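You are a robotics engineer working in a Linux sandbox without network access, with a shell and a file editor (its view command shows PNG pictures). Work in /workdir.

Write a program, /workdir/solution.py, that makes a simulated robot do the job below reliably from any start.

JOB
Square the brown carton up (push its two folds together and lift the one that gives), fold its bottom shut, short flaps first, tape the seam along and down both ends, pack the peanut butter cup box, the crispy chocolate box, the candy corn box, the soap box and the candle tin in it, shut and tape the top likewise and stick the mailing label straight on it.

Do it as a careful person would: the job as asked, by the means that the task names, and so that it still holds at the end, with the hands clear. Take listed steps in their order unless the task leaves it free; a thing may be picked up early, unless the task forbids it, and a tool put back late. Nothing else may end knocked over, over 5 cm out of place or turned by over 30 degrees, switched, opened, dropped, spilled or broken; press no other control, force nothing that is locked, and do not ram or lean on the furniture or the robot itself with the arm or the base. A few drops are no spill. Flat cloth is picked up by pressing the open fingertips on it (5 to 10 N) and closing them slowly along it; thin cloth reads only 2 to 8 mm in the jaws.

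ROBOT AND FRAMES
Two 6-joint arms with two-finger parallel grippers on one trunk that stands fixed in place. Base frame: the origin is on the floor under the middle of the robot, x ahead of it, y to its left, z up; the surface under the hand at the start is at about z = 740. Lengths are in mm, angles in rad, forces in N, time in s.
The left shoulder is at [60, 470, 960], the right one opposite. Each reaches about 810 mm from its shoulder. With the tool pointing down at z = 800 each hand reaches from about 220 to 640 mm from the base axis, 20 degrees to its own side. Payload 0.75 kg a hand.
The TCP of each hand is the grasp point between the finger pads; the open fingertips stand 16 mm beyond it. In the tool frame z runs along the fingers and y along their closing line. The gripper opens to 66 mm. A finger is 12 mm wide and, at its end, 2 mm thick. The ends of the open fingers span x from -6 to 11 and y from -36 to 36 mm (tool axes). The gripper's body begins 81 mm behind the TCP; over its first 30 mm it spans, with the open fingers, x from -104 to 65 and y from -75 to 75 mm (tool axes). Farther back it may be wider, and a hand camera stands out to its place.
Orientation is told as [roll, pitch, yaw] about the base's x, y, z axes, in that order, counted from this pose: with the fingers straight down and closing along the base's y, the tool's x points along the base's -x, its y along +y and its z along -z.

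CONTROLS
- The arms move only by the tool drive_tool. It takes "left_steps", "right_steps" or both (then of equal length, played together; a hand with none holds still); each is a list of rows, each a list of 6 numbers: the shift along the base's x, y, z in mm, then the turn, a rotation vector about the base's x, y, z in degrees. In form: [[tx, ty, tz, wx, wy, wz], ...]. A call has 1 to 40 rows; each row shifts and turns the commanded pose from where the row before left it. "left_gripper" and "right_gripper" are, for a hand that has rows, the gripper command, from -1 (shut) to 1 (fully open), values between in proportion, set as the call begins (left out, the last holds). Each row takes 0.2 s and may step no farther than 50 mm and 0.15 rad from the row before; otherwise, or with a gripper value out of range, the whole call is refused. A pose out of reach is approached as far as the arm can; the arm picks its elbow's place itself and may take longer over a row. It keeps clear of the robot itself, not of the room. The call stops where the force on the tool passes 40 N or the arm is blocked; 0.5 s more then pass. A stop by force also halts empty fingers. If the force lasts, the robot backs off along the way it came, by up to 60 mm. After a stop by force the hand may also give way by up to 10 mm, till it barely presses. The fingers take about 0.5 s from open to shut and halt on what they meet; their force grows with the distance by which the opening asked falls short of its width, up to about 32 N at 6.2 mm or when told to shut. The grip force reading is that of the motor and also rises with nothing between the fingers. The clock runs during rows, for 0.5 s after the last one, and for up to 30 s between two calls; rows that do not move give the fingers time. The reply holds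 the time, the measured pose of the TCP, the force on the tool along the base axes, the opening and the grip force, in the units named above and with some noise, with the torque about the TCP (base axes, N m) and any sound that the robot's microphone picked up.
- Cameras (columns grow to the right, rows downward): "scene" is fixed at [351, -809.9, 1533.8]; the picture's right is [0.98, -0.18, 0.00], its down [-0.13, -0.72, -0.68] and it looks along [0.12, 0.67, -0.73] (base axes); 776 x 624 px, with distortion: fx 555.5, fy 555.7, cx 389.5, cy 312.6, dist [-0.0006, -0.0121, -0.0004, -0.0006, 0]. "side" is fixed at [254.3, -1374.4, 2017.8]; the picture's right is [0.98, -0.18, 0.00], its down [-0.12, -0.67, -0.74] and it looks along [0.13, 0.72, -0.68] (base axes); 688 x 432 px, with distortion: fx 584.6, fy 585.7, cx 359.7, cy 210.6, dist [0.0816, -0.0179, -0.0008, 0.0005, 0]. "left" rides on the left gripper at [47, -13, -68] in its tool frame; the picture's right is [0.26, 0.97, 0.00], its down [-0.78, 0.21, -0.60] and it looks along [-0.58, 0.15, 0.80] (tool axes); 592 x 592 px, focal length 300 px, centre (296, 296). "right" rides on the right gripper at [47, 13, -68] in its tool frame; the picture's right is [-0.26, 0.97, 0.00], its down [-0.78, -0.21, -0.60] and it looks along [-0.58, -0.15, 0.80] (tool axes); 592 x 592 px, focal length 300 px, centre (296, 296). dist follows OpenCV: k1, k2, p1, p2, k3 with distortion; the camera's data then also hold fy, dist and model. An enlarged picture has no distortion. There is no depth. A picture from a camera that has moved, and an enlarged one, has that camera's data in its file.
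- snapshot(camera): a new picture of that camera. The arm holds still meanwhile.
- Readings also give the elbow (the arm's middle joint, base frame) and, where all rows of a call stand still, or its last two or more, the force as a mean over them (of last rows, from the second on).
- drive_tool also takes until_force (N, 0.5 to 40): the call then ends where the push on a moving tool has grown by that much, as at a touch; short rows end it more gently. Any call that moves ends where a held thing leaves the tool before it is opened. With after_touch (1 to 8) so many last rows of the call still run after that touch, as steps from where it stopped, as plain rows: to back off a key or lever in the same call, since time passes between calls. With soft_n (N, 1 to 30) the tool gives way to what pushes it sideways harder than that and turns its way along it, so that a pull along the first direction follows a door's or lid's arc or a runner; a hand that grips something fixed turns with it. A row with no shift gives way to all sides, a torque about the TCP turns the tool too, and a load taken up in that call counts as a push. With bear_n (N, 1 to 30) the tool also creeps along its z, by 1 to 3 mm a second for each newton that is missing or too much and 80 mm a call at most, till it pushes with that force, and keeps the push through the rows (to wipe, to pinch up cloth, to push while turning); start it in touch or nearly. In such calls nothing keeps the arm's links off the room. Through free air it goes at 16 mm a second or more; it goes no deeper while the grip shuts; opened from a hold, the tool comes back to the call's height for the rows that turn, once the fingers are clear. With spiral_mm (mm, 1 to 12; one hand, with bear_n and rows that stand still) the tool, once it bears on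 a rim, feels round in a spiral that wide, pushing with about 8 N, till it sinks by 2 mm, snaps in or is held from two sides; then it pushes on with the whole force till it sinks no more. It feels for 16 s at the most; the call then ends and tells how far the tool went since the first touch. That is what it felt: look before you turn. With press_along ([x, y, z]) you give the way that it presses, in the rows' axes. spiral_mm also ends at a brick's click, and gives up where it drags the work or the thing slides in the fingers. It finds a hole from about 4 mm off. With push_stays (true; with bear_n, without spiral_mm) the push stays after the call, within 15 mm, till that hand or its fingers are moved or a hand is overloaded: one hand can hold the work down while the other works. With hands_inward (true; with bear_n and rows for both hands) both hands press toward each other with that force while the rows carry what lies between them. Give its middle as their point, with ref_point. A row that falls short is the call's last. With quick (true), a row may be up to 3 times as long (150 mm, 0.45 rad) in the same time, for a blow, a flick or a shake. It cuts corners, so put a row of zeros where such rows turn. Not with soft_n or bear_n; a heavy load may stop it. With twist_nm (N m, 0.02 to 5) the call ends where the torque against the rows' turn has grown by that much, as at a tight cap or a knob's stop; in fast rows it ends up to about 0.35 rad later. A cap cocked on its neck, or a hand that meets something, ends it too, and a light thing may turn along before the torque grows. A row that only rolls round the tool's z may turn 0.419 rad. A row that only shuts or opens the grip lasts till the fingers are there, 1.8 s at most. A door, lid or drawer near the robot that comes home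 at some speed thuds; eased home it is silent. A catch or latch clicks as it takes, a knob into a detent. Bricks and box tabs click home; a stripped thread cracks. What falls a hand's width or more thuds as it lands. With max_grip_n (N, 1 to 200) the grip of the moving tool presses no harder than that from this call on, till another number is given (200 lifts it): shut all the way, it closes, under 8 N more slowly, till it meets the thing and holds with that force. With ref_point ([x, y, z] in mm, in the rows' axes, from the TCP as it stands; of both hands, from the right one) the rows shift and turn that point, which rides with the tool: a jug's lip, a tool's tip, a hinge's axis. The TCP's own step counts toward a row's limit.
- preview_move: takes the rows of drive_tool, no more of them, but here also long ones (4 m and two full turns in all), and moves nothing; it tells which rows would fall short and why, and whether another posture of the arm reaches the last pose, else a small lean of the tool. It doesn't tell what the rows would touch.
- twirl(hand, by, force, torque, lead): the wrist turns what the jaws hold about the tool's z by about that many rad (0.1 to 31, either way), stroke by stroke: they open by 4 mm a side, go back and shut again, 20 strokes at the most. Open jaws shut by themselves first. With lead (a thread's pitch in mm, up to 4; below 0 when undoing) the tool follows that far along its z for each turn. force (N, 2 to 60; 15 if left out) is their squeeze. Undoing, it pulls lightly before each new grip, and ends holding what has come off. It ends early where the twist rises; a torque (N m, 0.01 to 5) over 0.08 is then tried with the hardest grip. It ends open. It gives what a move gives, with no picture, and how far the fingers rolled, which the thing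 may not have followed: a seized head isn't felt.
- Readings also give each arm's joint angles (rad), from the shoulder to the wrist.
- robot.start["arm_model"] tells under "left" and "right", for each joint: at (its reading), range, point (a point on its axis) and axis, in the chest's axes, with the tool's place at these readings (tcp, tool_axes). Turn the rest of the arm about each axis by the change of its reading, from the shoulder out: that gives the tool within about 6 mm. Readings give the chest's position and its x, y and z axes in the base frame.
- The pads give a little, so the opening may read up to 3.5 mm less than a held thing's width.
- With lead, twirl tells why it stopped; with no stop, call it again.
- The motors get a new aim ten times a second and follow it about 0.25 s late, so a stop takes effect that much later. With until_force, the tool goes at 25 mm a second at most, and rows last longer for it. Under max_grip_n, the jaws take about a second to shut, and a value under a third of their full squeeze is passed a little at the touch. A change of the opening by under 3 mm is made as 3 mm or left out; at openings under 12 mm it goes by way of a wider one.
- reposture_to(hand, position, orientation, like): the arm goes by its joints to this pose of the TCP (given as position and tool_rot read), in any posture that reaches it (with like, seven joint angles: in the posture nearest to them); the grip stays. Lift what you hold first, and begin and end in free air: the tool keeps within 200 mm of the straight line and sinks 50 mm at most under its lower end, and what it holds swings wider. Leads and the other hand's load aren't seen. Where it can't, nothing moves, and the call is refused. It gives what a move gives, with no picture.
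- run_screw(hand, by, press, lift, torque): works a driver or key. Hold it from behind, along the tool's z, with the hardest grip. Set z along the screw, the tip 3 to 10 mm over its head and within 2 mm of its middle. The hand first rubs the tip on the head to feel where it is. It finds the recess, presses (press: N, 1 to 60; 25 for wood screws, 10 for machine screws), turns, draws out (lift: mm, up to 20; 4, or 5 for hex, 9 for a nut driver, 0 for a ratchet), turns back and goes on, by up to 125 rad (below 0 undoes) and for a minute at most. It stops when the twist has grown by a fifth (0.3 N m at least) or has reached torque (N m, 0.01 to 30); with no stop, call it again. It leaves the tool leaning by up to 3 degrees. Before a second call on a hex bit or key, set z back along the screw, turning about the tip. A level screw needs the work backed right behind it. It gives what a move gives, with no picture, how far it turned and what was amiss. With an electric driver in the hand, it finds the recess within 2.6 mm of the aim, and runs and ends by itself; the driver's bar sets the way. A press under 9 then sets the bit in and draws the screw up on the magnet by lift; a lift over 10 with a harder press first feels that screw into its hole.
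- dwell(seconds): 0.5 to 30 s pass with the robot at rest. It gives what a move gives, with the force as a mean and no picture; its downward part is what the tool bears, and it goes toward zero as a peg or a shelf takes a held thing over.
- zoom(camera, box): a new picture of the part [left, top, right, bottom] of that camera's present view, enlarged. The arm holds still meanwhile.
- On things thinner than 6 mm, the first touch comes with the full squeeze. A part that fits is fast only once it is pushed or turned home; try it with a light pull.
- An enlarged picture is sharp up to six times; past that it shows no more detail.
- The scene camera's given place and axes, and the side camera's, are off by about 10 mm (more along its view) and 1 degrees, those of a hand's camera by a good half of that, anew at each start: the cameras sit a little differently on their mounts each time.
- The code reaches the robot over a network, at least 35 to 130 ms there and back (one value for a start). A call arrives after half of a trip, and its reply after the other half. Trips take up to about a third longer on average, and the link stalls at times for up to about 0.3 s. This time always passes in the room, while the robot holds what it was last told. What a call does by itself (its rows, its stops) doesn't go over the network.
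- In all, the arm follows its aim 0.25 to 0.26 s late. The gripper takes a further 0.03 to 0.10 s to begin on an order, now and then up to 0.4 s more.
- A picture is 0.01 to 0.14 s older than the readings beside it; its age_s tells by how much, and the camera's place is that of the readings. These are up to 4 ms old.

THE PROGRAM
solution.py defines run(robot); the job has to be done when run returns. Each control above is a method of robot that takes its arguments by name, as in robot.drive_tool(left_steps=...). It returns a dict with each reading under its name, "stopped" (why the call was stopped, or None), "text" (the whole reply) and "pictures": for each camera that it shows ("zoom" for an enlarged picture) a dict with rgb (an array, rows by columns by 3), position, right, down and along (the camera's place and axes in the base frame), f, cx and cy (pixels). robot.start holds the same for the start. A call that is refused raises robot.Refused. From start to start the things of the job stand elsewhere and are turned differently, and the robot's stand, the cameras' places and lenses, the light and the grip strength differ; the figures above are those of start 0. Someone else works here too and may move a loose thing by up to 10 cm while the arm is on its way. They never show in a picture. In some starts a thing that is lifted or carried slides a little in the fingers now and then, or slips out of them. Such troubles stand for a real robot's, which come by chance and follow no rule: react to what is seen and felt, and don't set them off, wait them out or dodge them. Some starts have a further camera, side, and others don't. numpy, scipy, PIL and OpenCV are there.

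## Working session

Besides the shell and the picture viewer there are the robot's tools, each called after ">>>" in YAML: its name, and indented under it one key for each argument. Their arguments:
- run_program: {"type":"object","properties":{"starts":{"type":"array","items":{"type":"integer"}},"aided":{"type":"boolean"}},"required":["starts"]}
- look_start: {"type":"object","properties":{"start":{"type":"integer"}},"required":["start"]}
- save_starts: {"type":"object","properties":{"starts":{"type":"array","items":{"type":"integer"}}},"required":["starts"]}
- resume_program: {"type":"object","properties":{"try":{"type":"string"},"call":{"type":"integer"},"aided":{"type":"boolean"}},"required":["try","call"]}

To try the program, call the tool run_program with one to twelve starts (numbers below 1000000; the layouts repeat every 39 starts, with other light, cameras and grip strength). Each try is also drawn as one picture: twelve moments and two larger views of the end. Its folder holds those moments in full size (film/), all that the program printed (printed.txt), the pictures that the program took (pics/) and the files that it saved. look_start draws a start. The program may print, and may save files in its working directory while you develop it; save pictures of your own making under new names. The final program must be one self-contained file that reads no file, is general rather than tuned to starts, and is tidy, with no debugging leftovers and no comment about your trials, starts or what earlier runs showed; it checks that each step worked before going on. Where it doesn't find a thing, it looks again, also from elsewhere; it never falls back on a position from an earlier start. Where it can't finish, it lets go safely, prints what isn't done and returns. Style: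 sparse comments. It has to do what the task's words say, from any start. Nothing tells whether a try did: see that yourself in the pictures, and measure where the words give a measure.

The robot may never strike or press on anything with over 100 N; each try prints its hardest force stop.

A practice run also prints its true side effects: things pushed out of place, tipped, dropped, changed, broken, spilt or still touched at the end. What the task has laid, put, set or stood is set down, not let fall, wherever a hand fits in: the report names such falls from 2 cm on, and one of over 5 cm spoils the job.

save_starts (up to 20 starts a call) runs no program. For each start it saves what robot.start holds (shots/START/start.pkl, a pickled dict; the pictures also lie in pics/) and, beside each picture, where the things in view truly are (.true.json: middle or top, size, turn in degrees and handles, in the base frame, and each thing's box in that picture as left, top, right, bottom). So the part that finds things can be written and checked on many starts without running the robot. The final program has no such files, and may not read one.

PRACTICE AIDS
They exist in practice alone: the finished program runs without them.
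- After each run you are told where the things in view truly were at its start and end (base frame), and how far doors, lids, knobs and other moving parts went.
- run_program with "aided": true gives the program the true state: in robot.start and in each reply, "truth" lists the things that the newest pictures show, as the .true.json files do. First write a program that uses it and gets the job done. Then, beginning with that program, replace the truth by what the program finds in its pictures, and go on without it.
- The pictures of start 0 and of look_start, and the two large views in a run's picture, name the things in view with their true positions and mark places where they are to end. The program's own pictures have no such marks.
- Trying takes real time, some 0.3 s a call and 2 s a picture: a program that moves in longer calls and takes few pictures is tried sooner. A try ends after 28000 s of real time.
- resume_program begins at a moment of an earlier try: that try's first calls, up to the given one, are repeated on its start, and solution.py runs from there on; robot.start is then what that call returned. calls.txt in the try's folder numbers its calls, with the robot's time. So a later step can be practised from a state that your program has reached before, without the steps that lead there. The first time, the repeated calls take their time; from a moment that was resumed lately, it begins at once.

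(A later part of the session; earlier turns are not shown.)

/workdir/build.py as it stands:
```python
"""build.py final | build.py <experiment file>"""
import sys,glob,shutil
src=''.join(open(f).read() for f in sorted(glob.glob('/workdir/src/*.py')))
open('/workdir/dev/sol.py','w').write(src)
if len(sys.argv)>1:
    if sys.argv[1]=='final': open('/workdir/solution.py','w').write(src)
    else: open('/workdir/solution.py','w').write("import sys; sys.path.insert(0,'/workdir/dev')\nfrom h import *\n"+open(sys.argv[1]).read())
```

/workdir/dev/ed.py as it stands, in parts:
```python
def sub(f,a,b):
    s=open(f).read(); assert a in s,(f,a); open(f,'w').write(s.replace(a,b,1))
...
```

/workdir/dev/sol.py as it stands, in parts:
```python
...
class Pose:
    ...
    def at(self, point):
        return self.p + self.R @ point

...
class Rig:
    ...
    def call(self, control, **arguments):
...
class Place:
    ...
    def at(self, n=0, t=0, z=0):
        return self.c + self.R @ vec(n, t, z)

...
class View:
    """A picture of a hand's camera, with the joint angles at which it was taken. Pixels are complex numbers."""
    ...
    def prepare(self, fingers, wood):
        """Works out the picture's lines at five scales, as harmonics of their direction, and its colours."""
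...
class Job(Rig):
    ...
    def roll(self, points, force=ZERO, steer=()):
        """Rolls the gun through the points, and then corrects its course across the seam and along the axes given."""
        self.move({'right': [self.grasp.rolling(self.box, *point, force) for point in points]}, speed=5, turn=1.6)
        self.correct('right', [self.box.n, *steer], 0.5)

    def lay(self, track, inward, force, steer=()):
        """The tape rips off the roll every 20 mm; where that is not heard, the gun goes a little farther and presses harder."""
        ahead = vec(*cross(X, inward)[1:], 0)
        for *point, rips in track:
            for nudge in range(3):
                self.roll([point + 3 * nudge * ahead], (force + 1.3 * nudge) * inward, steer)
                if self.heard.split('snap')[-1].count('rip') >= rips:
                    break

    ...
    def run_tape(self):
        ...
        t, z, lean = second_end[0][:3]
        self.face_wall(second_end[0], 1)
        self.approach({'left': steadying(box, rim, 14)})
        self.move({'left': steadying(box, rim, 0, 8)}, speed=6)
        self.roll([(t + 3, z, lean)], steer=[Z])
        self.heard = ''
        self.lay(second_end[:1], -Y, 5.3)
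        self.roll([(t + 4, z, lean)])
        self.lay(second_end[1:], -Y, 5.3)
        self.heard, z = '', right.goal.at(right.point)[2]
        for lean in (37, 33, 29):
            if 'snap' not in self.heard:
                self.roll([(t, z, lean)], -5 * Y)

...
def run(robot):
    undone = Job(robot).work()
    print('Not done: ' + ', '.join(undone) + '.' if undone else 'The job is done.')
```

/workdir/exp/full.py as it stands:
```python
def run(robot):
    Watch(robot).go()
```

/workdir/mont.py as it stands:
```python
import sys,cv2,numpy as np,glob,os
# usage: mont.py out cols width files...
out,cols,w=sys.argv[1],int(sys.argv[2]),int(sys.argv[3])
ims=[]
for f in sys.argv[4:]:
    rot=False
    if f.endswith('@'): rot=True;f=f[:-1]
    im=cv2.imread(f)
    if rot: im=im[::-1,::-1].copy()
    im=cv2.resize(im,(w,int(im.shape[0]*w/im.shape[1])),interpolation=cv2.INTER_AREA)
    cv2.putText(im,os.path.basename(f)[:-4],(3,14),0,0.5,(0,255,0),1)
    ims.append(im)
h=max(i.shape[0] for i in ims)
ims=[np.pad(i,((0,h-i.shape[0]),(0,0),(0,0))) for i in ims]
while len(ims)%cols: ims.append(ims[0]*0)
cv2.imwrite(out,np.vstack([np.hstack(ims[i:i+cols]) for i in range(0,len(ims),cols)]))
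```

```bash
cd /workdir; cat dev/rec.py; ./py dev/rec.py 101_start22 148 166 r; ./py dev/rec.py 101_start22 248 264 r; ./py dev/rec.py 101_start35 133 149 r;  ./py dev/rec.py 101_start16 133 146 r
```

```text
"""rec.py RUN first last [l|r]: tip and error in the carton's axes"""
import sys,pickle; sys.path.insert(0,'/workdir/dev')
from sol import *
import glob
np.set_printoptions(precision=1, suppress=True, linewidth=220)
def load(run):
    f=open(glob.glob(f'/workdir/runs/{run}/rec.pkl')[0],'rb'); R=[]
    while True:
        try: R.append(pickle.load(f))
        except EOFError: return R
if __name__=='__main__':
    lo,hi=map(int,sys.argv[2:4])
    for r in load(sys.argv[1]):
        if lo<=r['n']<=hi and r['h'][0] in (sys.argv[4:] or 'lr'):
            b=Place(*r['box']); I=lambda v:np.round(v).astype(int)
            print(r['n'],r['h'][0],r['where'].split('/')[-1],I(b.local(r['goal'])),'e',(r['tip']-r['goal'])@b.R,'r%.0f'%np.degrees(norm(to_rotvec(r['R']@r['GR'].T))),'F',I(r['F']@b.R),'read',I(np.array(r['force'])@b.R),'o%.0f'%r['opening'],r['heard'] or '')
148 r face_wall [  0 147 917] e [ 1.5 -4.  -0.5] r1 F [0 0 0] read [-2  0 -2] o22 
149 r face_wall [  0 147 917] e [ 2.  -1.2  4.6] r1 F [0 0 0] read [-4 -4 -4] o22 
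150 r face_wall [  0 147 917] e [-2.  -0.7 -3.9] r1 F [0 0 0] read [ 0  0 -3] o22 
151 r face_wall [  0 147 917] e [-0.7  1.3 -0.9] r1 F [0 0 0] read [-5 -5 -3] o22 
156 r roll [  0 139 917] e [ 0.7 -0.7 -0.3] r1 F [0 0 0] read [ 7  5 -4] o22 
157 r roll [  0 136 917] e [ 3.9 -8.9  5.8] r2 F [ 0 -5  0] read [ 6 11 -4] o22 rip
158 r roll [  0 140 917] e [ 0.4 -2.1  7.7] r2 F [0 0 0] read [-5 -3 -5] o22 
159 r roll [  0 136 897] e [ 0.7 -8.2  5.8] r3 F [ 0 -5  0] read [ 0  4 -2] o22 
160 r roll [  0 136 894] e [ 1.6 -9.1  8.7] r3 F [ 0 -7  0] read [-1  2 -1] o22 rip
161 r roll [  0 136 877] e [-0.6 -8.3  8.3] r3 F [ 0 -5  0] read [ 0  3 -2] o22 
162 r roll [  0 136 874] e [ 0.1 -8.7  7.4] r3 F [ 0 -7  0] read [ 1  4 -1] o22 
163 r roll [  0 136 871] e [ 0.2 -9.3 10. ] r3 F [ 0 -8  0] read [1 7 0] o22 
164 r roll [  0 136 871] e [ -2.9 -12.8   3.6] r3 F [ 0 -5  0] read [ 6  8 -2] o23 snap
165 r return_gun [  0 148 889] e [-2.2 -1.4  2.4] r1 F [0 0 0] read [ 2  0 -7] o22 
248 r face_wall [  0 147 917] e [2.1 1.  4. ] r1 F [0 0 0] read [-5 -5 -5] o22 
249 r face_wall [  0 147 917] e [-0.9 -2.  -2.5] r1 F [0 0 0] read [ 7  6 -4] o22 
255 r roll [  0 139 917] e [-0.4 -2.3 -3.3] r1 F [0 0 0] read [ 7  6 -4] o22 
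256 r roll [  0 136 917] e [ -0.3 -13.2   7.2] r3 F [ 0 -5  0] read [ 7 11 -4] o23 rip
257 r roll [  0 140 917] e [ 0.5 -3.8  7.6] r2 F [0 0 0] read [-4 -4 -5] o23 
258 r roll [  0 136 897] e [  0.9 -13.    4.8] r3 F [ 0 -5  0] read [ 0  1 -2] o23 
259 r roll [  0 136 894] e [  0.3 -13.3   5.1] r3 F [ 0 -7  0] read [-2  1 -3] o23 rip
260 r roll [  0 136 877] e [  0.  -13.8   6.8] r3 F [ 0 -5  0] read [ 0  3 -1] o23 
261 r roll [  0 136 874] e [  0.9 -13.7   8.2] r3 F [ 0 -7  0] read [ 0  5 -2] o23 
262 r roll [  0 136 871] e [  1.6 -13.4   9.2] r3 F [ 0 -8  0] read [-1  5 -1] o23 
263 r roll [  0 136 871] e [ -3.  -13.    3.7] r2 F [ 0 -5  0] read [ 6  8 -1] o23 snap
264 r return_gun [  0 148 889] e [-1.8 -3.4  2.5] r1 F [0 0 0] read [ 2  0 -6] o23 
133 r roll [  0 148 950] e [ 2.3 -2.9 -0.6] r1 F [0 0 0] read [-6 -5 -6] o22 
134 r face_wall [  0 147 917] e [ 1.9 -3.3 -0.8] r1 F [0 0 0] read [ 0 -1 -2] o22 
135 r face_wall [  0 147 917] e [ 2.4 -0.7  2.3] r1 F [0 0 0] read [-5 -5 -5] o22 
136 r face_wall [  0 147 917] e [-0.3 -1.9 -1.2] r1 F [0 0 0] read [ 8  6 -4] o22 
140 r roll [  0 139 917] e [-0.7 -1.5 -1.9] r1 F [0 0 0] read [ 9  6 -4] o22 
141 r roll [  0 136 917] e [  0.8 -11.5   6.6] r3 F [ 0 -5  0] read [ 5  9 -4] o22 rip
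142 r roll [  0 140 917] e [ 0.3 -3.   6.6] r2 F [0 0 0] read [-1 -2 -4] o22 
143 r roll [  0 136 897] e [  0.2 -12.6   5.2] r3 F [ 0 -5  0] read [ 2  4 -1] o22 
144 r roll [  0 136 894] e [  1.3 -12.8   5.6] r4 F [ 0 -7  0] read [-2  2 -2] o22 rip
145 r roll [  0 136 877] e [ -0.3 -12.    8.4] r3 F [ 0 -5  0] read [ 0  3 -2] o22 
146 r roll [  0 136 874] e [  1.  -12.3   8.5] r3 F [ 0 -7  0] read [ 0  6 -1] o22 
147 r roll [  0 136 871] e [  1.1 -12.5   9.9] r4 F [ 0 -8  0] read [ 1  5 -1] o22 
148 r roll [  0 136 871] e [ -2.6 -14.5   2.4] r2 F [ 0 -5  0] read [ 7  8 -2] o23 snap
149 r return_gun [  0 148 889] e [-1.4 -1.8  2.5] r1 F [0 0 0] read [ 1  1 -7] o23 
133 r roll [  0 148 950] e [-0.1 -0.9 -1.4] r1 F [0 0 0] read [-6 -5 -7] o22 
134 r face_wall [  0 147 917] e [ 1.8 -3.  -0.1] r1 F [0 0 0] read [ 1  0 -2] o22 
135 r face_wall [  0 147 917] e [ 1.8 -1.1  1.4] r1 F [0 0 0] read [-5 -6 -6] o22 
140 r roll [  0 139 917] e [ 0.1 -0.5  1.3] r1 F [0 0 0] read [ 7  7 -4] o22 
141 r roll [  0 136 917] e [ 3.4 -4.4  4.2] r1 F [ 0 -5  0] read [ 6 12 -3] o22 rip
142 r roll [  0 140 917] e [ 0.3 -4.7  6.5] r2 F [0 0 0] read [-5 -5 -6] o22 
143 r roll [  0 136 897] e [-0.4 -3.9  1.9] r2 F [ 0 -5  0] read [ 3  7 -2] o22 rip
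144 r roll [  0 136 877] e [-0.3 -4.8  6.3] r3 F [ 0 -5  0] read [ 1  5 -1] o22 rip
145 r roll [  0 136 877] e [-2.2 -6.3 -0.2] r1 F [ 0 -5  0] read [ 5 10 -2] o22 snap
146 r return_gun [  0 148 895] e [-0.6 -2.9  1. ] r1 F [0 0 0] read [ 1  1 -7] o22 
```

```bash
cd /workdir && ls runs/101_start22/pics | awk -F_ '$1>175 && $1<290' | grep png | tr '\n' ' '; P=runs/101_start22/pics; python3 mont.py v/a.png 2 592 $P/183_left.png $P/184_right.png $P/282_left.png $P/283_right.png
```

```text
213_left.png 214_right.png 217_left.png 218_right.png 225_left.png 226_right.png 228_right.png 230_right.png 243_left.png 244_right.png 247_right.png 250_right.png 257_left.png 258_right.png [ WARN:0@0.011] global loadsave.cpp:275 findDecoder imread_('runs/101_start22/pics/183_left.png'): can't open/read file: check file path/integrity
Traceback (most recent call last):
  File "/workdir/mont.py", line 10, in <module>
    im=cv2.resize(im,(w,int(im.shape[0]*w/im.shape[1])),interpolation=cv2.INTER_AREA)
                            ^^^^^^^^
AttributeError: 'NoneType' object has no attribute 'shape'
```

View /workdir/v/a.png

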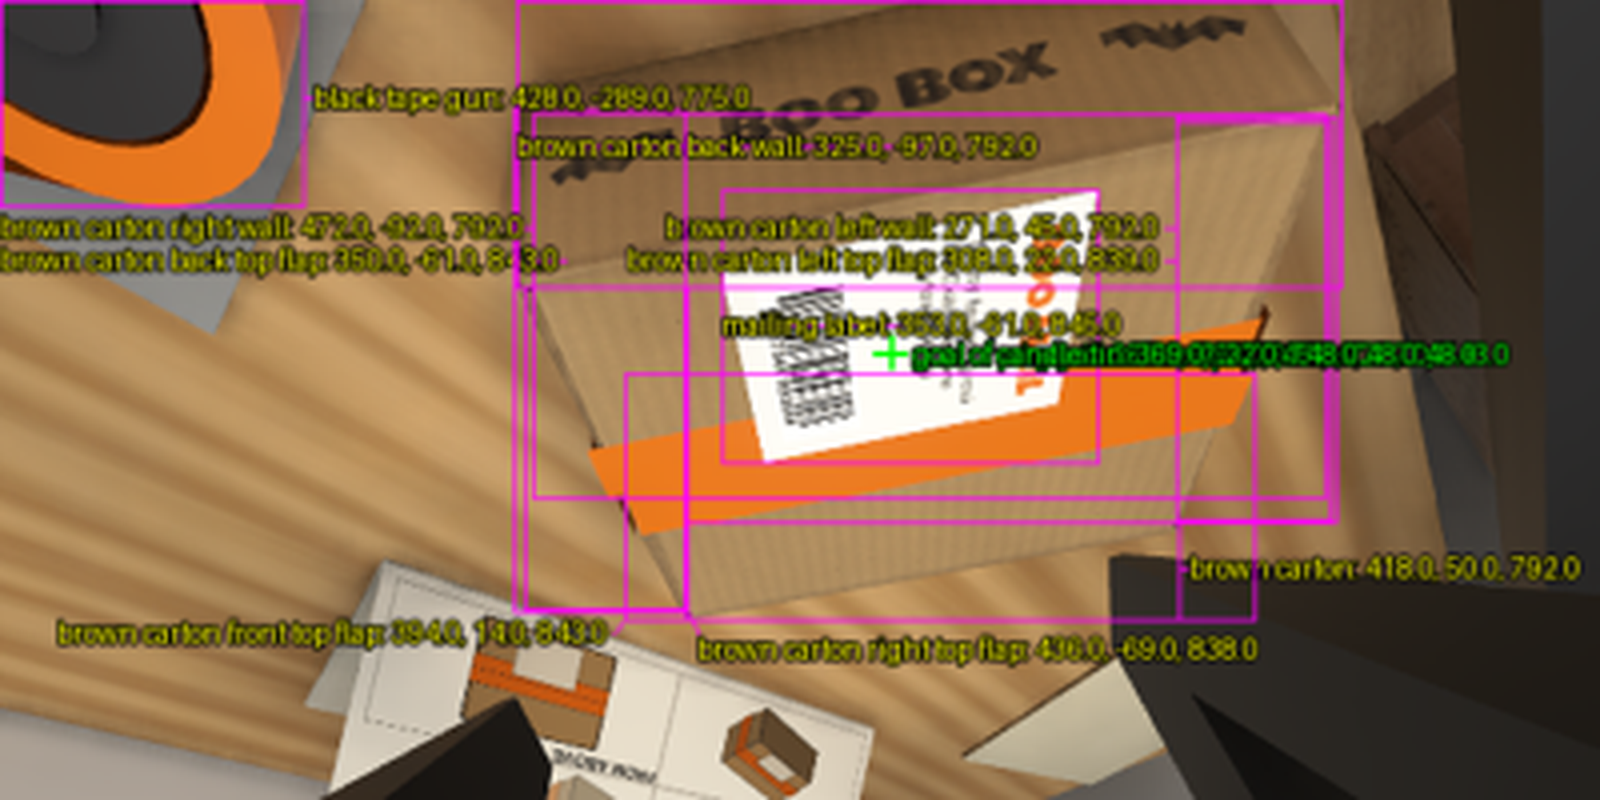

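```bash
cd /workdir && ls runs/101_start22/pics | grep png | tr '\n' ' '; echo; ls runs/101_start22/vw | tr '\n' ' '; grep -n snapshot runs/101_start22/calls.txt | sed -n 1,40p | cut -c1-90 | tail -12
```

```text
000_left.png 000_right.png 000_scene.png 000_side.png 004_left.png 005_right.png 008_left.png 009_right.png 011_left.png 012_right.png 015_left.png 016_right.png 018_left.png 019_right.png 022_left.png 023_right.png 025_left.png 026_right.png 030_left.png 031_right.png 044_left.png 045_right.png 058_left.png 059_right.png 081_left.png 082_right.png 098_left.png 099_right.png 110_left.png 111_right.png 125_left.png 126_right.png 137_left.png 138_right.png 140_right.png 142_right.png 151_left.png 152_right.png 213_left.png 214_right.png 217_left.png 218_right.png 225_left.png 226_right.png 228_right.png 230_right.png 243_left.png 244_right.png 247_right.png 250_right.png 257_left.png 258_right.png 319_left.png 320_right.png 323_left.png 324_right.png 333_left.png 334_right.png 345_left.png 346_right.png 359_left.png 360_right.png 362_left.png 368_left.png 385_left.png 389_left.png 390_right.png 392_left.png 396_left.png 413_left.png 417_left.png 418_right.png 420_left.png 425_left.png 442_left.png 446_left.png 447_right.png 449_left.png 454_left.png 469_left.png 473_left.png 474_right.png 476_left.png 481_left.png 496_left.png 500_left.png 501_right.png 511_left.png 512_right.png 534_left.png 535_right.png 546_left.png 547_right.png 549_right.png 552_right.png 560_left.png 561_right.png 625_left.png 626_right.png 629_left.png 630_right.png 632_right.png 644_left.png 645_right.png 660_left.png 661_right.png 
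004 005 007 008 010 011 013 014 016 017 019 020 022 023 026 027 037 038 048 049 065 066 079 080 088 089 101 102 111 112 114 116 123 124 180 181 183 184 191 192 194 196 208 209 211 214 221 222 279 280 282 283 292 293 303 304 316 317 319 325 341 345 346 348 352 368 372 373 375 380 396 400 401 403 408 422 426 427 429 434 449 453 454 463 464 485 486 496 497 499 502 510 511 573 574 576 577 579 591 592 607 608 111:111 269.8 s snapshot
112:112 270.0 s snapshot
114:114 278.4 s snapshot
116:116 280.3 s snapshot
123:123 301.0 s snapshot
124:124 301.2 s snapshot
180:180 422.1 s snapshot
181:181 422.3 s snapshot
183:183 428.4 s snapshot
184:184 428.6 s snapshot
191:191 437.9 s snapshot
192:192 438.1 s snapshot
```

```bash
cd /workdir && cat > dev/pv.py <<'E'
"""pv.py RUN cols width call... : montage of the hand pictures of these calls -> v/a.png ; load(run,call) gives a View"""
import sys,os,pickle,glob,subprocess; sys.path.insert(0,'/workdir/dev')
def files(run):
    d=f'/workdir/runs/{run}'
    P=sorted(p for p in os.listdir(d+'/pics') if p.endswith(('left.png','right.png')) and not p.startswith('000'))
    V=sorted(int(v) for v in os.listdir(d+'/vw'))
    return {v:f'{d}/pics/{p}' for v,p in zip(V,P)}
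def load(run,call):
    import sol,cv2
    st,truth,carton,expected,kinds=pickle.load(open(f'/workdir/runs/{run}/vw/{call:03d}','rb'))
    v=sol.View.__new__(sol.View); v.__dict__.update(st); v.rgb=cv2.imread(files(run)[call])[:,:,::-1].copy()
    v.truth,v.carton,v.expected,v.kinds=truth,carton,expected,kinds
    return v
def state(run,call=None):
    S=sorted(int(s) for s in os.listdir(f'/workdir/runs/{run}/st'))
    n=max(s for s in S if call is None or s<=call or s==S[min(1,len(S)-1)])
    return pickle.load(open(f'/workdir/runs/{run}/st/{n}','rb'))
def prepared(run,*calls):
    s=state(run,max(calls)); return [(v:=load(run,c)).prepare(s['fingers'][v.hand],s['wood'][v.hand]) for c in calls]
if __name__=='__main__':
    F=files(sys.argv[1])
    if len(sys.argv)<3: print(list(F))
    else: subprocess.run(['python3','/workdir/mont.py','/workdir/v/a.png',sys.argv[2],sys.argv[3]]+[F[int(c)] for c in sys.argv[4:]])
E
./py dev/pv.py 101_start22 2 500 183 184 282 283
```

```text
(no output)
```

View /workdir/v/a.png

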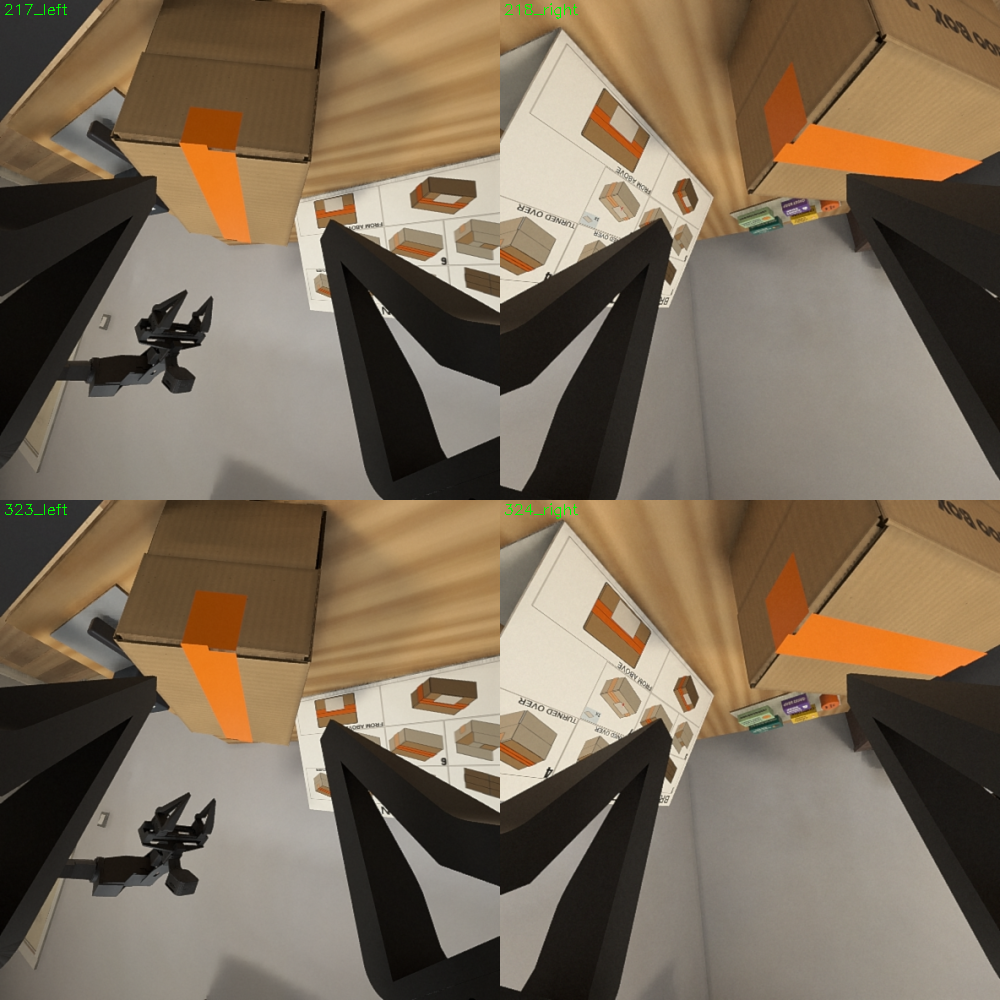

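```bash
cd /workdir && cat dev/ed.py && python3 - <<'E'
import sys; sys.path.insert(0,'dev')
from ed import *
sub(J,"""            for nudge in range(3):
                self.roll([point + 3 * nudge * ahead], (force + 1.3 * nudge) * inward, steer)""","""            for nudge in range(4):
                self.roll([point + 3 * nudge * ahead], (force + 1.2 * nudge) * inward, steer)""")
sub(J,"self.lay(second_end[1:], -Y, 5.3)","self.lay(second_end[1:], -Y, 5.8, [Z])")
sub(J,"self.heard, z = '', right.goal.at(right.point)[2]","self.heard, z = '', right.goal.at(right.point)[2] + 3")
E
python3 build.py exp/full.py; cat src/c2_vision.py src/c3_models.py
```

```text
def sub(f,a,b):
    s=open(f).read(); assert a in s,(f,a); open(f,'w').write(s.replace(a,b,1))
def between(f,a,b,new):
    s=open(f).read(); i=s.index(a); j=s.index(b,i+1) if b else len(s); open(f,'w').write(s[:i]+new+s[j:])
A='/workdir/src/a_geometry.py'; B='/workdir/src/b_rig.py'; T='/workdir/src/c1_things.py'; V='/workdir/src/c2_vision.py'; P='/workdir/src/d_paths.py'; L='/workdir/src/e_plan.py'; J='/workdir/src/f_job.py'


# ---------------------------------------------------------------- cameras

# Logarithms of red to green, blue to green and brightness, each less that of the table.
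PALETTE = {'wood': (0, 0, 0), 'grey': (-0.18, 0.27, 0), 'white': (-0.2, 0.33, 0.55), 'dark': (-0.19, 0.37, -0.9),
           'orange': (0.44, -0.42, -0.3), 'teal': (-0.9, 0.26, -0.55), 'green': (-0.31, 0.11, 0.21),
           'yellow': (-0.01, -1.03, -0.17), 'purple': (-0.04, 0.72, -0.3)}
FINGERTIP = vec([-1, 33, 15.1], [9, 33, 15.1], [9, 34.5, 15.1], [-1, 34.5, 15.1])


def tints(rgb):
    r, g, b = np.moveaxis(np.log(np.float32(rgb) + 10), -1, 0)
    return np.stack([r - g, b - g, (r + g + b) / 3], -1)


def sample(image, at):
    """The image's values at these pixels; zero outside it."""
    return cv2.remap(image, np.float32(at.real), np.float32(at.imag), cv2.INTER_LINEAR)


class View:
    """A picture of a hand's camera, with the joint angles at which it was taken. Pixels are complex numbers."""

    def __init__(self, arm, picture):
        self.hand, self.rgb, self.opening = arm.hand, picture['rgb'], arm.opening
        self.f, self.middle = picture['f'], complex(picture['cx'] - 0.5, picture['cy'] - 0.5)
        axes = Rotation.from_matrix(np.column_stack([picture[k] for k in ('right', 'down', 'along')])).as_matrix()
        tool = placed(vec(*picture['position']), axes @ MOUNT_AXES[self.hand].T, point=MOUNT_AT[self.hand])
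        self.angles = inverse(self.hand, tool, arm.angles)
        self.adjust(arm.true)

    def adjust(self, true):
        self.tool = true.forward(self.angles + true.offsets)
        self.eye = self.tool @ true.mount

    def within(self, frame):
        """The same picture, with the camera's pose told in another frame."""
        view = copy.copy(self)
        view.eye = frame.reverse @ self.eye
        return view

    def pixels(self, x, y, z):
        return (x + 1j * y) / np.maximum(z, 1) * self.f + self.middle

    def project(self, points):
        return self.pixels(*np.moveaxis((points - self.eye.p) @ self.eye.R, -1, 0))

    def rays(self, pixels):
        """Directions in the camera's own axes."""
        d = (pixels - self.middle) / self.f
        return np.column_stack([d.real, d.imag, np.ones(len(d))]) / np.hypot(abs(d), 1)[:, None]

    def prepare(self, fingers, wood):
        """Works out the picture's lines at five scales, as harmonics of their direction, and its colours."""
        self.free = 1 - np.float32(cv2.dilate(fingers, np.ones((9, 9)))) * (self.opening > 60)
        self.tints, self.likenesses = tints(cv2.pyrDown(self.rgb)) - wood, {}
        smooth = cv2.GaussianBlur(np.log(np.float32(self.rgb) + 16), (0, 0), 1)
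        slopes = (((cv2.Sobel(smooth, -1, 1, 0) + 1j * cv2.Sobel(smooth, -1, 0, 1)) / 8) ** 2).mean(2)
        strength, across = np.sqrt(abs(slopes)), np.exp(0.5j * np.angle(slopes))
        grid = np.add.outer(1j * np.arange(slopes.shape[0]), np.arange(slopes.shape[1]))
        crest = (strength >= sample(strength, grid + across)) & (strength > sample(strength, grid - across))
        floor = 0.004 + np.minimum(cv2.GaussianBlur(strength, (0, 0), 9), 0.03)
        weight = crest * self.free * np.clip((strength - floor) / 0.016, 0, 1)
        lines = np.complex64(np.dstack([-weight * across ** 2, weight * across ** 4])).view(np.float32)
        self.lines = [2.5 * cv2.GaussianBlur(lines, (0, 0), 1)]
        for _ in range(4):
            self.lines.append(2 * cv2.pyrDown(self.lines[-1]))
        return self

    def line_at(self, at, way, level=0):
        """Near 1 where a line runs that way through the pixel."""
        turn, lines = (way + 1e-9) / (way + 1e-9).conj(), sample(self.lines[level], at / 2 ** level).view(np.complex64)
        return np.clip((lines[..., 0] / turn + lines[..., 1] / turn ** 2).real / 2, -0.2, 1)

    def colour_at(self, at, colour):
        """Near 1 where the pixel is more like that colour than like the others."""
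        if not self.likenesses:
            odds = {name: np.exp(-(((self.tints - tint) / (0.15, 0.2, 0.42)) ** 2).sum(2) / (1 + 2 * norm(tint[:2]) ** 2))
                    for name, tint in PALETTE.items()}
            total = sum(odds.values()) + 0.002
            self.likenesses.update({name: np.float32(self.free[::2, ::2] * odd / total) for name, odd in odds.items()})
        return sample(self.likenesses[colour], at / 2)


def fingers_in(views):
    """Where the open fingers are in the pictures of one hand: they stay dark in nearly all of them."""
    bright = np.sort([view.rgb.max(2) for view in views], axis=0)[-2]
    return cv2.medianBlur(np.uint8(bright < 0.45 * np.percentile(bright, 75)), 5)


def wood_in(views, fingers):
    """The colour of the table's middle, as one hand's camera shows it."""
    points = np.stack(np.meshgrid(np.arange(380, 620, 8), np.arange(-200, 200, 8), TABLE), -1).reshape(1, -1, 3)
    found = [sample(view.rgb, view.project(points))[sample(1 - fingers, view.project(points)) > 0] for view in views]
    return np.median(tints(np.concatenate(found)), axis=0)


def match_misfit(views, fingers):
    """A function that gives, in pixels, how far the views disagree on the points that they have in common."""
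    sift, found, rows = cv2.SIFT_create(1200, contrastThreshold=0.02), [], []
    for view in views:
        mask = 1 - cv2.dilate(fingers[view.hand], np.ones((11, 11)))
        points, looks = sift.detectAndCompute(cv2.cvtColor(view.rgb, cv2.COLOR_RGB2GRAY), mask)
        found.append((view.rays(np.array([complex(*point.pt) for point in points])), looks))
    for (i, (rays_a, a)), (j, (rays_b, b)) in itertools.combinations(enumerate(found), 2):
        rows += [np.r_[i, j, rays_a[best.queryIdx], rays_b[best.trainIdx]]
                 for best, second in cv2.BFMatcher().knnMatch(a, b, k=2) if best.distance < 0.7 * second.distance]
    rows = np.array(rows)
    i, j = rows[:, :2].astype(int).T

    def misfit():
        C, R = np.array([view.eye.p for view in views]), np.array([view.eye.R for view in views])
        a, b = np.einsum('nij,nj->ni', R[i], rows[:, 2:5]), np.einsum('nij,nj->ni', R[j], rows[:, 5:])
        normal_a, normal_b = np.cross(C[j] - C[i], a), np.cross(C[j] - C[i], b)
        return views[0].f * (normal_a * b).sum(1) / np.sqrt((normal_a ** 2 + normal_b ** 2).sum(1))
    return misfit


def fingertip_misfit(view, fingers, side):
    """A function that gives, in pixels, how far a fingertip's outline lies from where it is expected."""
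    def corners(back=ZERO):
        return view.project(view.tool.p + ((FINGERTIP + back) * (1, side, 1)) @ view.tool.R.T)
    way = corners().mean() - corners(vec(-4, 7, -36)).mean()
    ways = way / abs(way) * np.exp(1j * np.radians([-45, -15, 15, 45]))
    dark = np.argwhere(fingers) @ (1j, 1)
    extent = (dark[abs(dark - corners().mean()) < 75, None] / ways).real.max(0)
    return lambda: (corners()[:, None] / ways).real.max(0) - extent


def outline_misfit(view, model, place):
    """A function that gives, in pixels, how far the thing's edges lie from the picture's lines when it is shifted."""
    edges = model.seen_edges(place.local(view.eye.p))[::2]
    if not len(edges):
        return lambda shift: []
    at, ahead = view.project(place.world(edges)).T
    across, offsets = 1j * (ahead - at) / (abs(ahead - at) + 1e-9), np.arange(-4, 4.1, 0.25)
    strength = view.line_at(at[:, None] + across[:, None] * offsets, (ahead - at)[:, None])
    best = (strength * np.exp(-offsets ** 2 / 24)).argmax(1)
    keep = (strength[np.arange(len(best)), best] > 0.55) & (abs(offsets[best]) < 4)
    points, at, across = edges[keep, 0], (at + across * offsets[best])[keep], across[keep]
    return lambda shift: ((view.project(Place(*(place.values + shift)).world(points)) - at) / across).real


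def calibrated(views, fingers, start, things=()):
    """Calibrations that make the views agree with each other, with the fingertips and with the (model, place) given."""
    matched = match_misfit(views, fingers)
    tips = [fingertip_misfit(next(view for view in views if view.hand == h), fingers[h], side)
            for h in HANDS for side in (1, -1)]

    def adjust(x):
        true = {h: Calibration(h, errors) for h, errors in zip(HANDS, np.split(x[:36], 2))}
        for view in views:
            view.adjust(true[view.hand])
        return true, x[36:].reshape(-1, 3)

    def misfit(x):
        shifts = adjust(x)[1] - before
        return np.concatenate([matched()] + [outline(shifts[k]) for k, outline in outlines])

    x = np.r_[start['left'].errors, start['right'].errors, np.zeros(3 * len(things))]
    for scale in (2, 1.5, 1, 0.7, 0.5, 0.5) if things else (20, 12, 6, 3, 1.5, 1, 0.7, 0.5):
        before = adjust(x)[1]
        outlines = [(k, outline_misfit(view, model, Place(*(place.values + before[k]))))
                    for k, (model, place) in enumerate(things) for view in views]
        weight = 0.5 / scale / (1 + (misfit(x) / scale) ** 2)
        x = least_squares(lambda x: np.r_[misfit(x) * weight, x[:36], x[36:] / 100, np.ravel([tip() for tip in tips])],
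                          x, max_nfev=4).x
    true = adjust(x)[0]
    if (abs(matched()) < 1).sum() < 200:
        raise Trouble('the pictures of the hands do not agree')
    return true


# ---------------------------------------------------------------- models, and how they fit the pictures

class Block:
    def __init__(self, centre, half, axes=np.eye(3)):
        self.centre, self.half, self.axes = vec(*centre), vec(*half), axes

    def edges(self):
        """Points along the edges, each with a second one that gives the direction."""
        found = []
        for k in np.flatnonzero(self.half > 5):
            along = np.roll(vec(1, 0, 0), k) * self.half
            count = int(np.ceil(self.half[k] / 4))
            line = ((np.arange(count) * 2 + 1) / count - 1)[:, None] * along
            corners = np.roll(vec([0, 1, 1], [0, 1, -1], [0, -1, 1], [0, -1, -1]), k, 1) * self.half
            points = (corners[:, None] + line).reshape(-1, 3)
            found.append(np.stack([points, points + unit(along)], 1))
        return self.centre + np.concatenate(found) @ self.axes.T

    def hides(self, points, eye):
        start, way = (eye - self.centre) @ self.axes, (points - eye) @ self.axes + 1e-9
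        a, b = (0.3 - self.half - start) / way, (self.half - 0.3 - start) / way
        enters, leaves = np.minimum(a, b).max(1), np.maximum(a, b).min(1)
        return (enters < leaves) & (enters < 1) & (leaves > 0)

    def top(self, share=0.75):
        """Points spread over the upper face."""
        grid = [(x, y, 1) for x in np.linspace(-share, share, 5) for y in np.linspace(-share, share, 3)]
        return self.centre + (np.array(grid) * self.half) @ self.axes.T


def circle(centre, radius):
    angles = steps(0, 360, 460 / radius)[1:, None] + vec(0, 1)
    return vec(*centre) + radius * np.stack([cos(angles), sin(angles), 0 * angles], -1)


class Drum(Block):
    def __init__(self, centre, radius, half_height):
        super().__init__(centre, (0.75 * radius, 0.75 * radius, half_height))
        self.radius = radius

    def edges(self):
        return np.concatenate([circle(self.centre + s * self.half * Z, self.radius) for s in (1, -1)])


class Model:
    """A thing's blocks, further edges and coloured spots, in its own axes."""

    def __init__(self, blocks=(), edges=(), **spots):
        self.blocks, self.spots = blocks, spots
        self.edges = np.concatenate([block.edges() for block in blocks] + list(edges))
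        self.radius = np.sqrt((self.edges[:, 0, :2] ** 2).sum(1).mean())

    def seen_edges(self, eye):
        hidden = [block.hides(self.edges[:, 0], eye) for block in self.blocks]
        return self.edges[~np.any(hidden + [np.zeros(len(self.edges), bool)], 0)]


def evidence(views, model, places, blur, thin=1):
    """For each place (x, y, yaw): how many of the model's points the pictures bear out, and how many are in view."""
    found, seen = np.zeros((2, len(places)))
    c, s, zero = cos(places[:, 2]), sin(places[:, 2]), np.zeros(len(places))
    moves = np.array([[c, -s, zero, places[:, 0]], [s, c, zero, places[:, 1]], [zero, zero, zero + 1, zero]])
    for view in views:
        eye = Place(*places.mean(0)).local(view.eye.p)
        camera = np.float32(view.eye.R.T @ (moves.transpose(2, 0, 1) - view.eye.p[:, None] * (0, 0, 0, 1)))

        def pixels(points):
            return view.pixels(*(camera[..., :3] @ np.float32(points.T) + camera[..., 3:]).transpose(1, 0, 2))
        edges = model.seen_edges(eye)[::thin]
        if len(edges):
            at = pixels(edges[:, 0])
            level = int(np.clip(np.log2(blur * view.f / norm(edges[:, 0].mean(0) - eye)) + 0.5, 0, 4))
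            found += view.line_at(at, pixels(edges[:, 1]) - at, level).sum(1)
            seen += sample(view.free, at).sum(1)
        for colour, points in model.spots.items():
            weight = max(2, 2 * blur - 2) / thin
            found += weight * view.colour_at(pixels(points), colour).sum(1)
            seen += weight * sample(view.free, pixels(points)).sum(1)
    return found, seen


def merit(views, model, places, blur, thin=1):
    found, seen = evidence(views, model, np.reshape(places, (-1, 3)), blur, thin)
    return found - 0.2 * seen


def support(views, model, place):
    """The share of the model that the pictures bear out."""
    found, seen = evidence(views, model, place.values[None], 1.5)
    return found[0] / max(seen[0], 0.4 * len(model.edges))


def around(values, reach, turn, step, radius):
    spans = [step * np.arange(-int(r / step), int(r / step) + 1) for r in (reach, reach, np.radians(turn) * radius)]
    return values + np.stack(np.meshgrid(*spans), -1).reshape(-1, 3) * (1, 1, np.degrees(1 / radius))


def refined(views, model, values, step, turning=True):
    while step > 0.4:
        step /= 2
        places = around(values, 2.01 * step, np.degrees(2.01 * step / model.radius) * turning, step, model.radius)
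        values = places[merit(views, model, places, max(step, 1)).argmax()]
    return values


def search(views, model, guess, reach, turn, tries=3):
    """The place within reach and turn of the guess that the pictures bear out best."""
    step = np.clip(reach / 4, 4, 10)
    places = around(guess.values, reach, turn, step, model.radius)
    parts = np.array_split(places, len(places) // 3000 + 1)
    merits = np.concatenate([merit(views, model, part, 0.8 * step, 1 + len(model.edges) // 150) for part in parts])
    results = []
    for _ in range(tries):
        best = places[merits.argmax()]
        results.append(refined(views, model, best, step, turn > 0))
        merits[norm((places - best) * (1, 1, np.radians(model.radius)), axis=1) < 2.5 * step] = -np.inf
    return Place(*max(results, key=lambda values: merit(views, model, values, 1)[0]))


def best_value(views, make, place, values, blur):
    """The value for which the model that is made from it fits best."""
    return max(values, key=lambda value: merit(views, make(value), place.values, blur)[0])


def best_pose(views, model, make, values):
    """The values, within 15 of those given, for which the model fits best at the pose that is made from them."""
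    offsets = np.array(list(itertools.product(range(-2, 3), repeat=len(values))))
    for step in (4, 2, 1, 0.5):
        values = max(values + step * offsets,
                     key=lambda v: merit([view.within(make(*v)) for view in views], model, ZERO, max(step, 1))[0])
    return values, support([view.within(make(*values)) for view in views], model, Place(0, 0, 0))


FLAPS = list(itertools.product(('short', 'long'), HANDS))


def carton_model(shape, slant, angles):
    """The twelve plates; the angles are those of the flaps at the upper or the near end."""
    standing, blocks = shape in RIM, []
    turn = np.eye(3) if standing else rot(Y, -90)
    centre = Z * (RIM[shape] - HALF_DEPTH if standing else TABLE + 4 + 85 * sin(slant))
    skew, other_end = vec(sin(slant), -cos(slant), 0), 90 * (shape in ('on its side', 'upright'))
    for kind, hand in FLAPS:
        s = SIDE[hand]
        along, middle, outward, half, hinge = ((Y, 85 * s * skew, s * X, 120, HALF_DEPTH) if kind == 'long' else
                                               (skew, 120 * s * Y, s * cross(Z, skew), 85, HALF_DEPTH - 4))
        middle = middle + SKIN * outward
        plates = [(middle, Z, half, HALF_DEPTH)]
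        for end, angle in ((1, angles[kind, hand]), (-1, other_end)):
            way = end * cos(angle) * Z - sin(angle) * outward
            plates.append((middle + end * hinge * Z + FLAP / 2 * way, way, half - 2, FLAP / 2))
        blocks += [Block(centre + turn @ at, (width, length, SKIN), turn @ np.column_stack([along, way, cross(along, way)]))
                   for at, way, width, length in plates]
    return Model(blocks)


def treat_model(treat, level):
    centre, half = (0, 0, level + treat.height / 2), vec(treat.length, treat.width, treat.height) / 2
    block = Drum(centre, *half[1:]) if treat.length == treat.width else Block(centre, half)
    return Model([block], **{treat.colour: block.top()})


def treat_turn(treat):
    """How far to either side a search has to turn it."""
    return 90 * (treat.length > treat.width)


def board_model(half):
    block = Block((0, 0, BOARD - 3), (*half, 3))
    return Model([block], grey=block.top(0.9))


def label_model():
    label, feeder = Block((0, 0, LABEL_Z), (*vec(*LABEL) / 2, 0.4)), Block((26, 0, 783), (59, 60, 37))
    margin = [(x, y, LABEL_Z) for x in (-20, 10, 40, 70) for y in (-50, 50)] + [(72, 0, LABEL_Z)]
    return Model([label, feeder], white=label.top(), dark=np.array(margin))


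def table_edge_model():
    return Model(edges=[Block((0, 0, TABLE), (0, 450, 0)).edges()[::4]])


def gun_model():
    handle, face = Block((-230, 33, GUN_Z), (64, 10, 14)), ROLL_AT + (GUN_Z + 24) * Z
    return Model([handle], [circle(face, ROLL), circle(face, 37.5), circle(face * Z + Z, ROLLER - 0.5)],
                 orange=circle(face, 46)[::2, 0], dark=np.r_[handle.top()[1::3], circle(face, 26)[::2, 0]])


def held_gun_model():
    blocks = [Drum(ROLL_AT, ROLL, 24), Drum(ZERO, ROLLER, 24), Block((-230, 33, 0), (64, 10, 14))]
    return Model(blocks, [circle(ROLL_AT + 24 * Z, 37.5)], orange=np.r_[tuple(circle(ROLL_AT + z * Z, 50)[::4, 0] for z in (-19, 19))])


def stuck_label_model(z):
    label = Block((0, 0, z), (*vec(*LABEL) / 2, 0.4))
    return Model([label], white=label.top(0.9))
```

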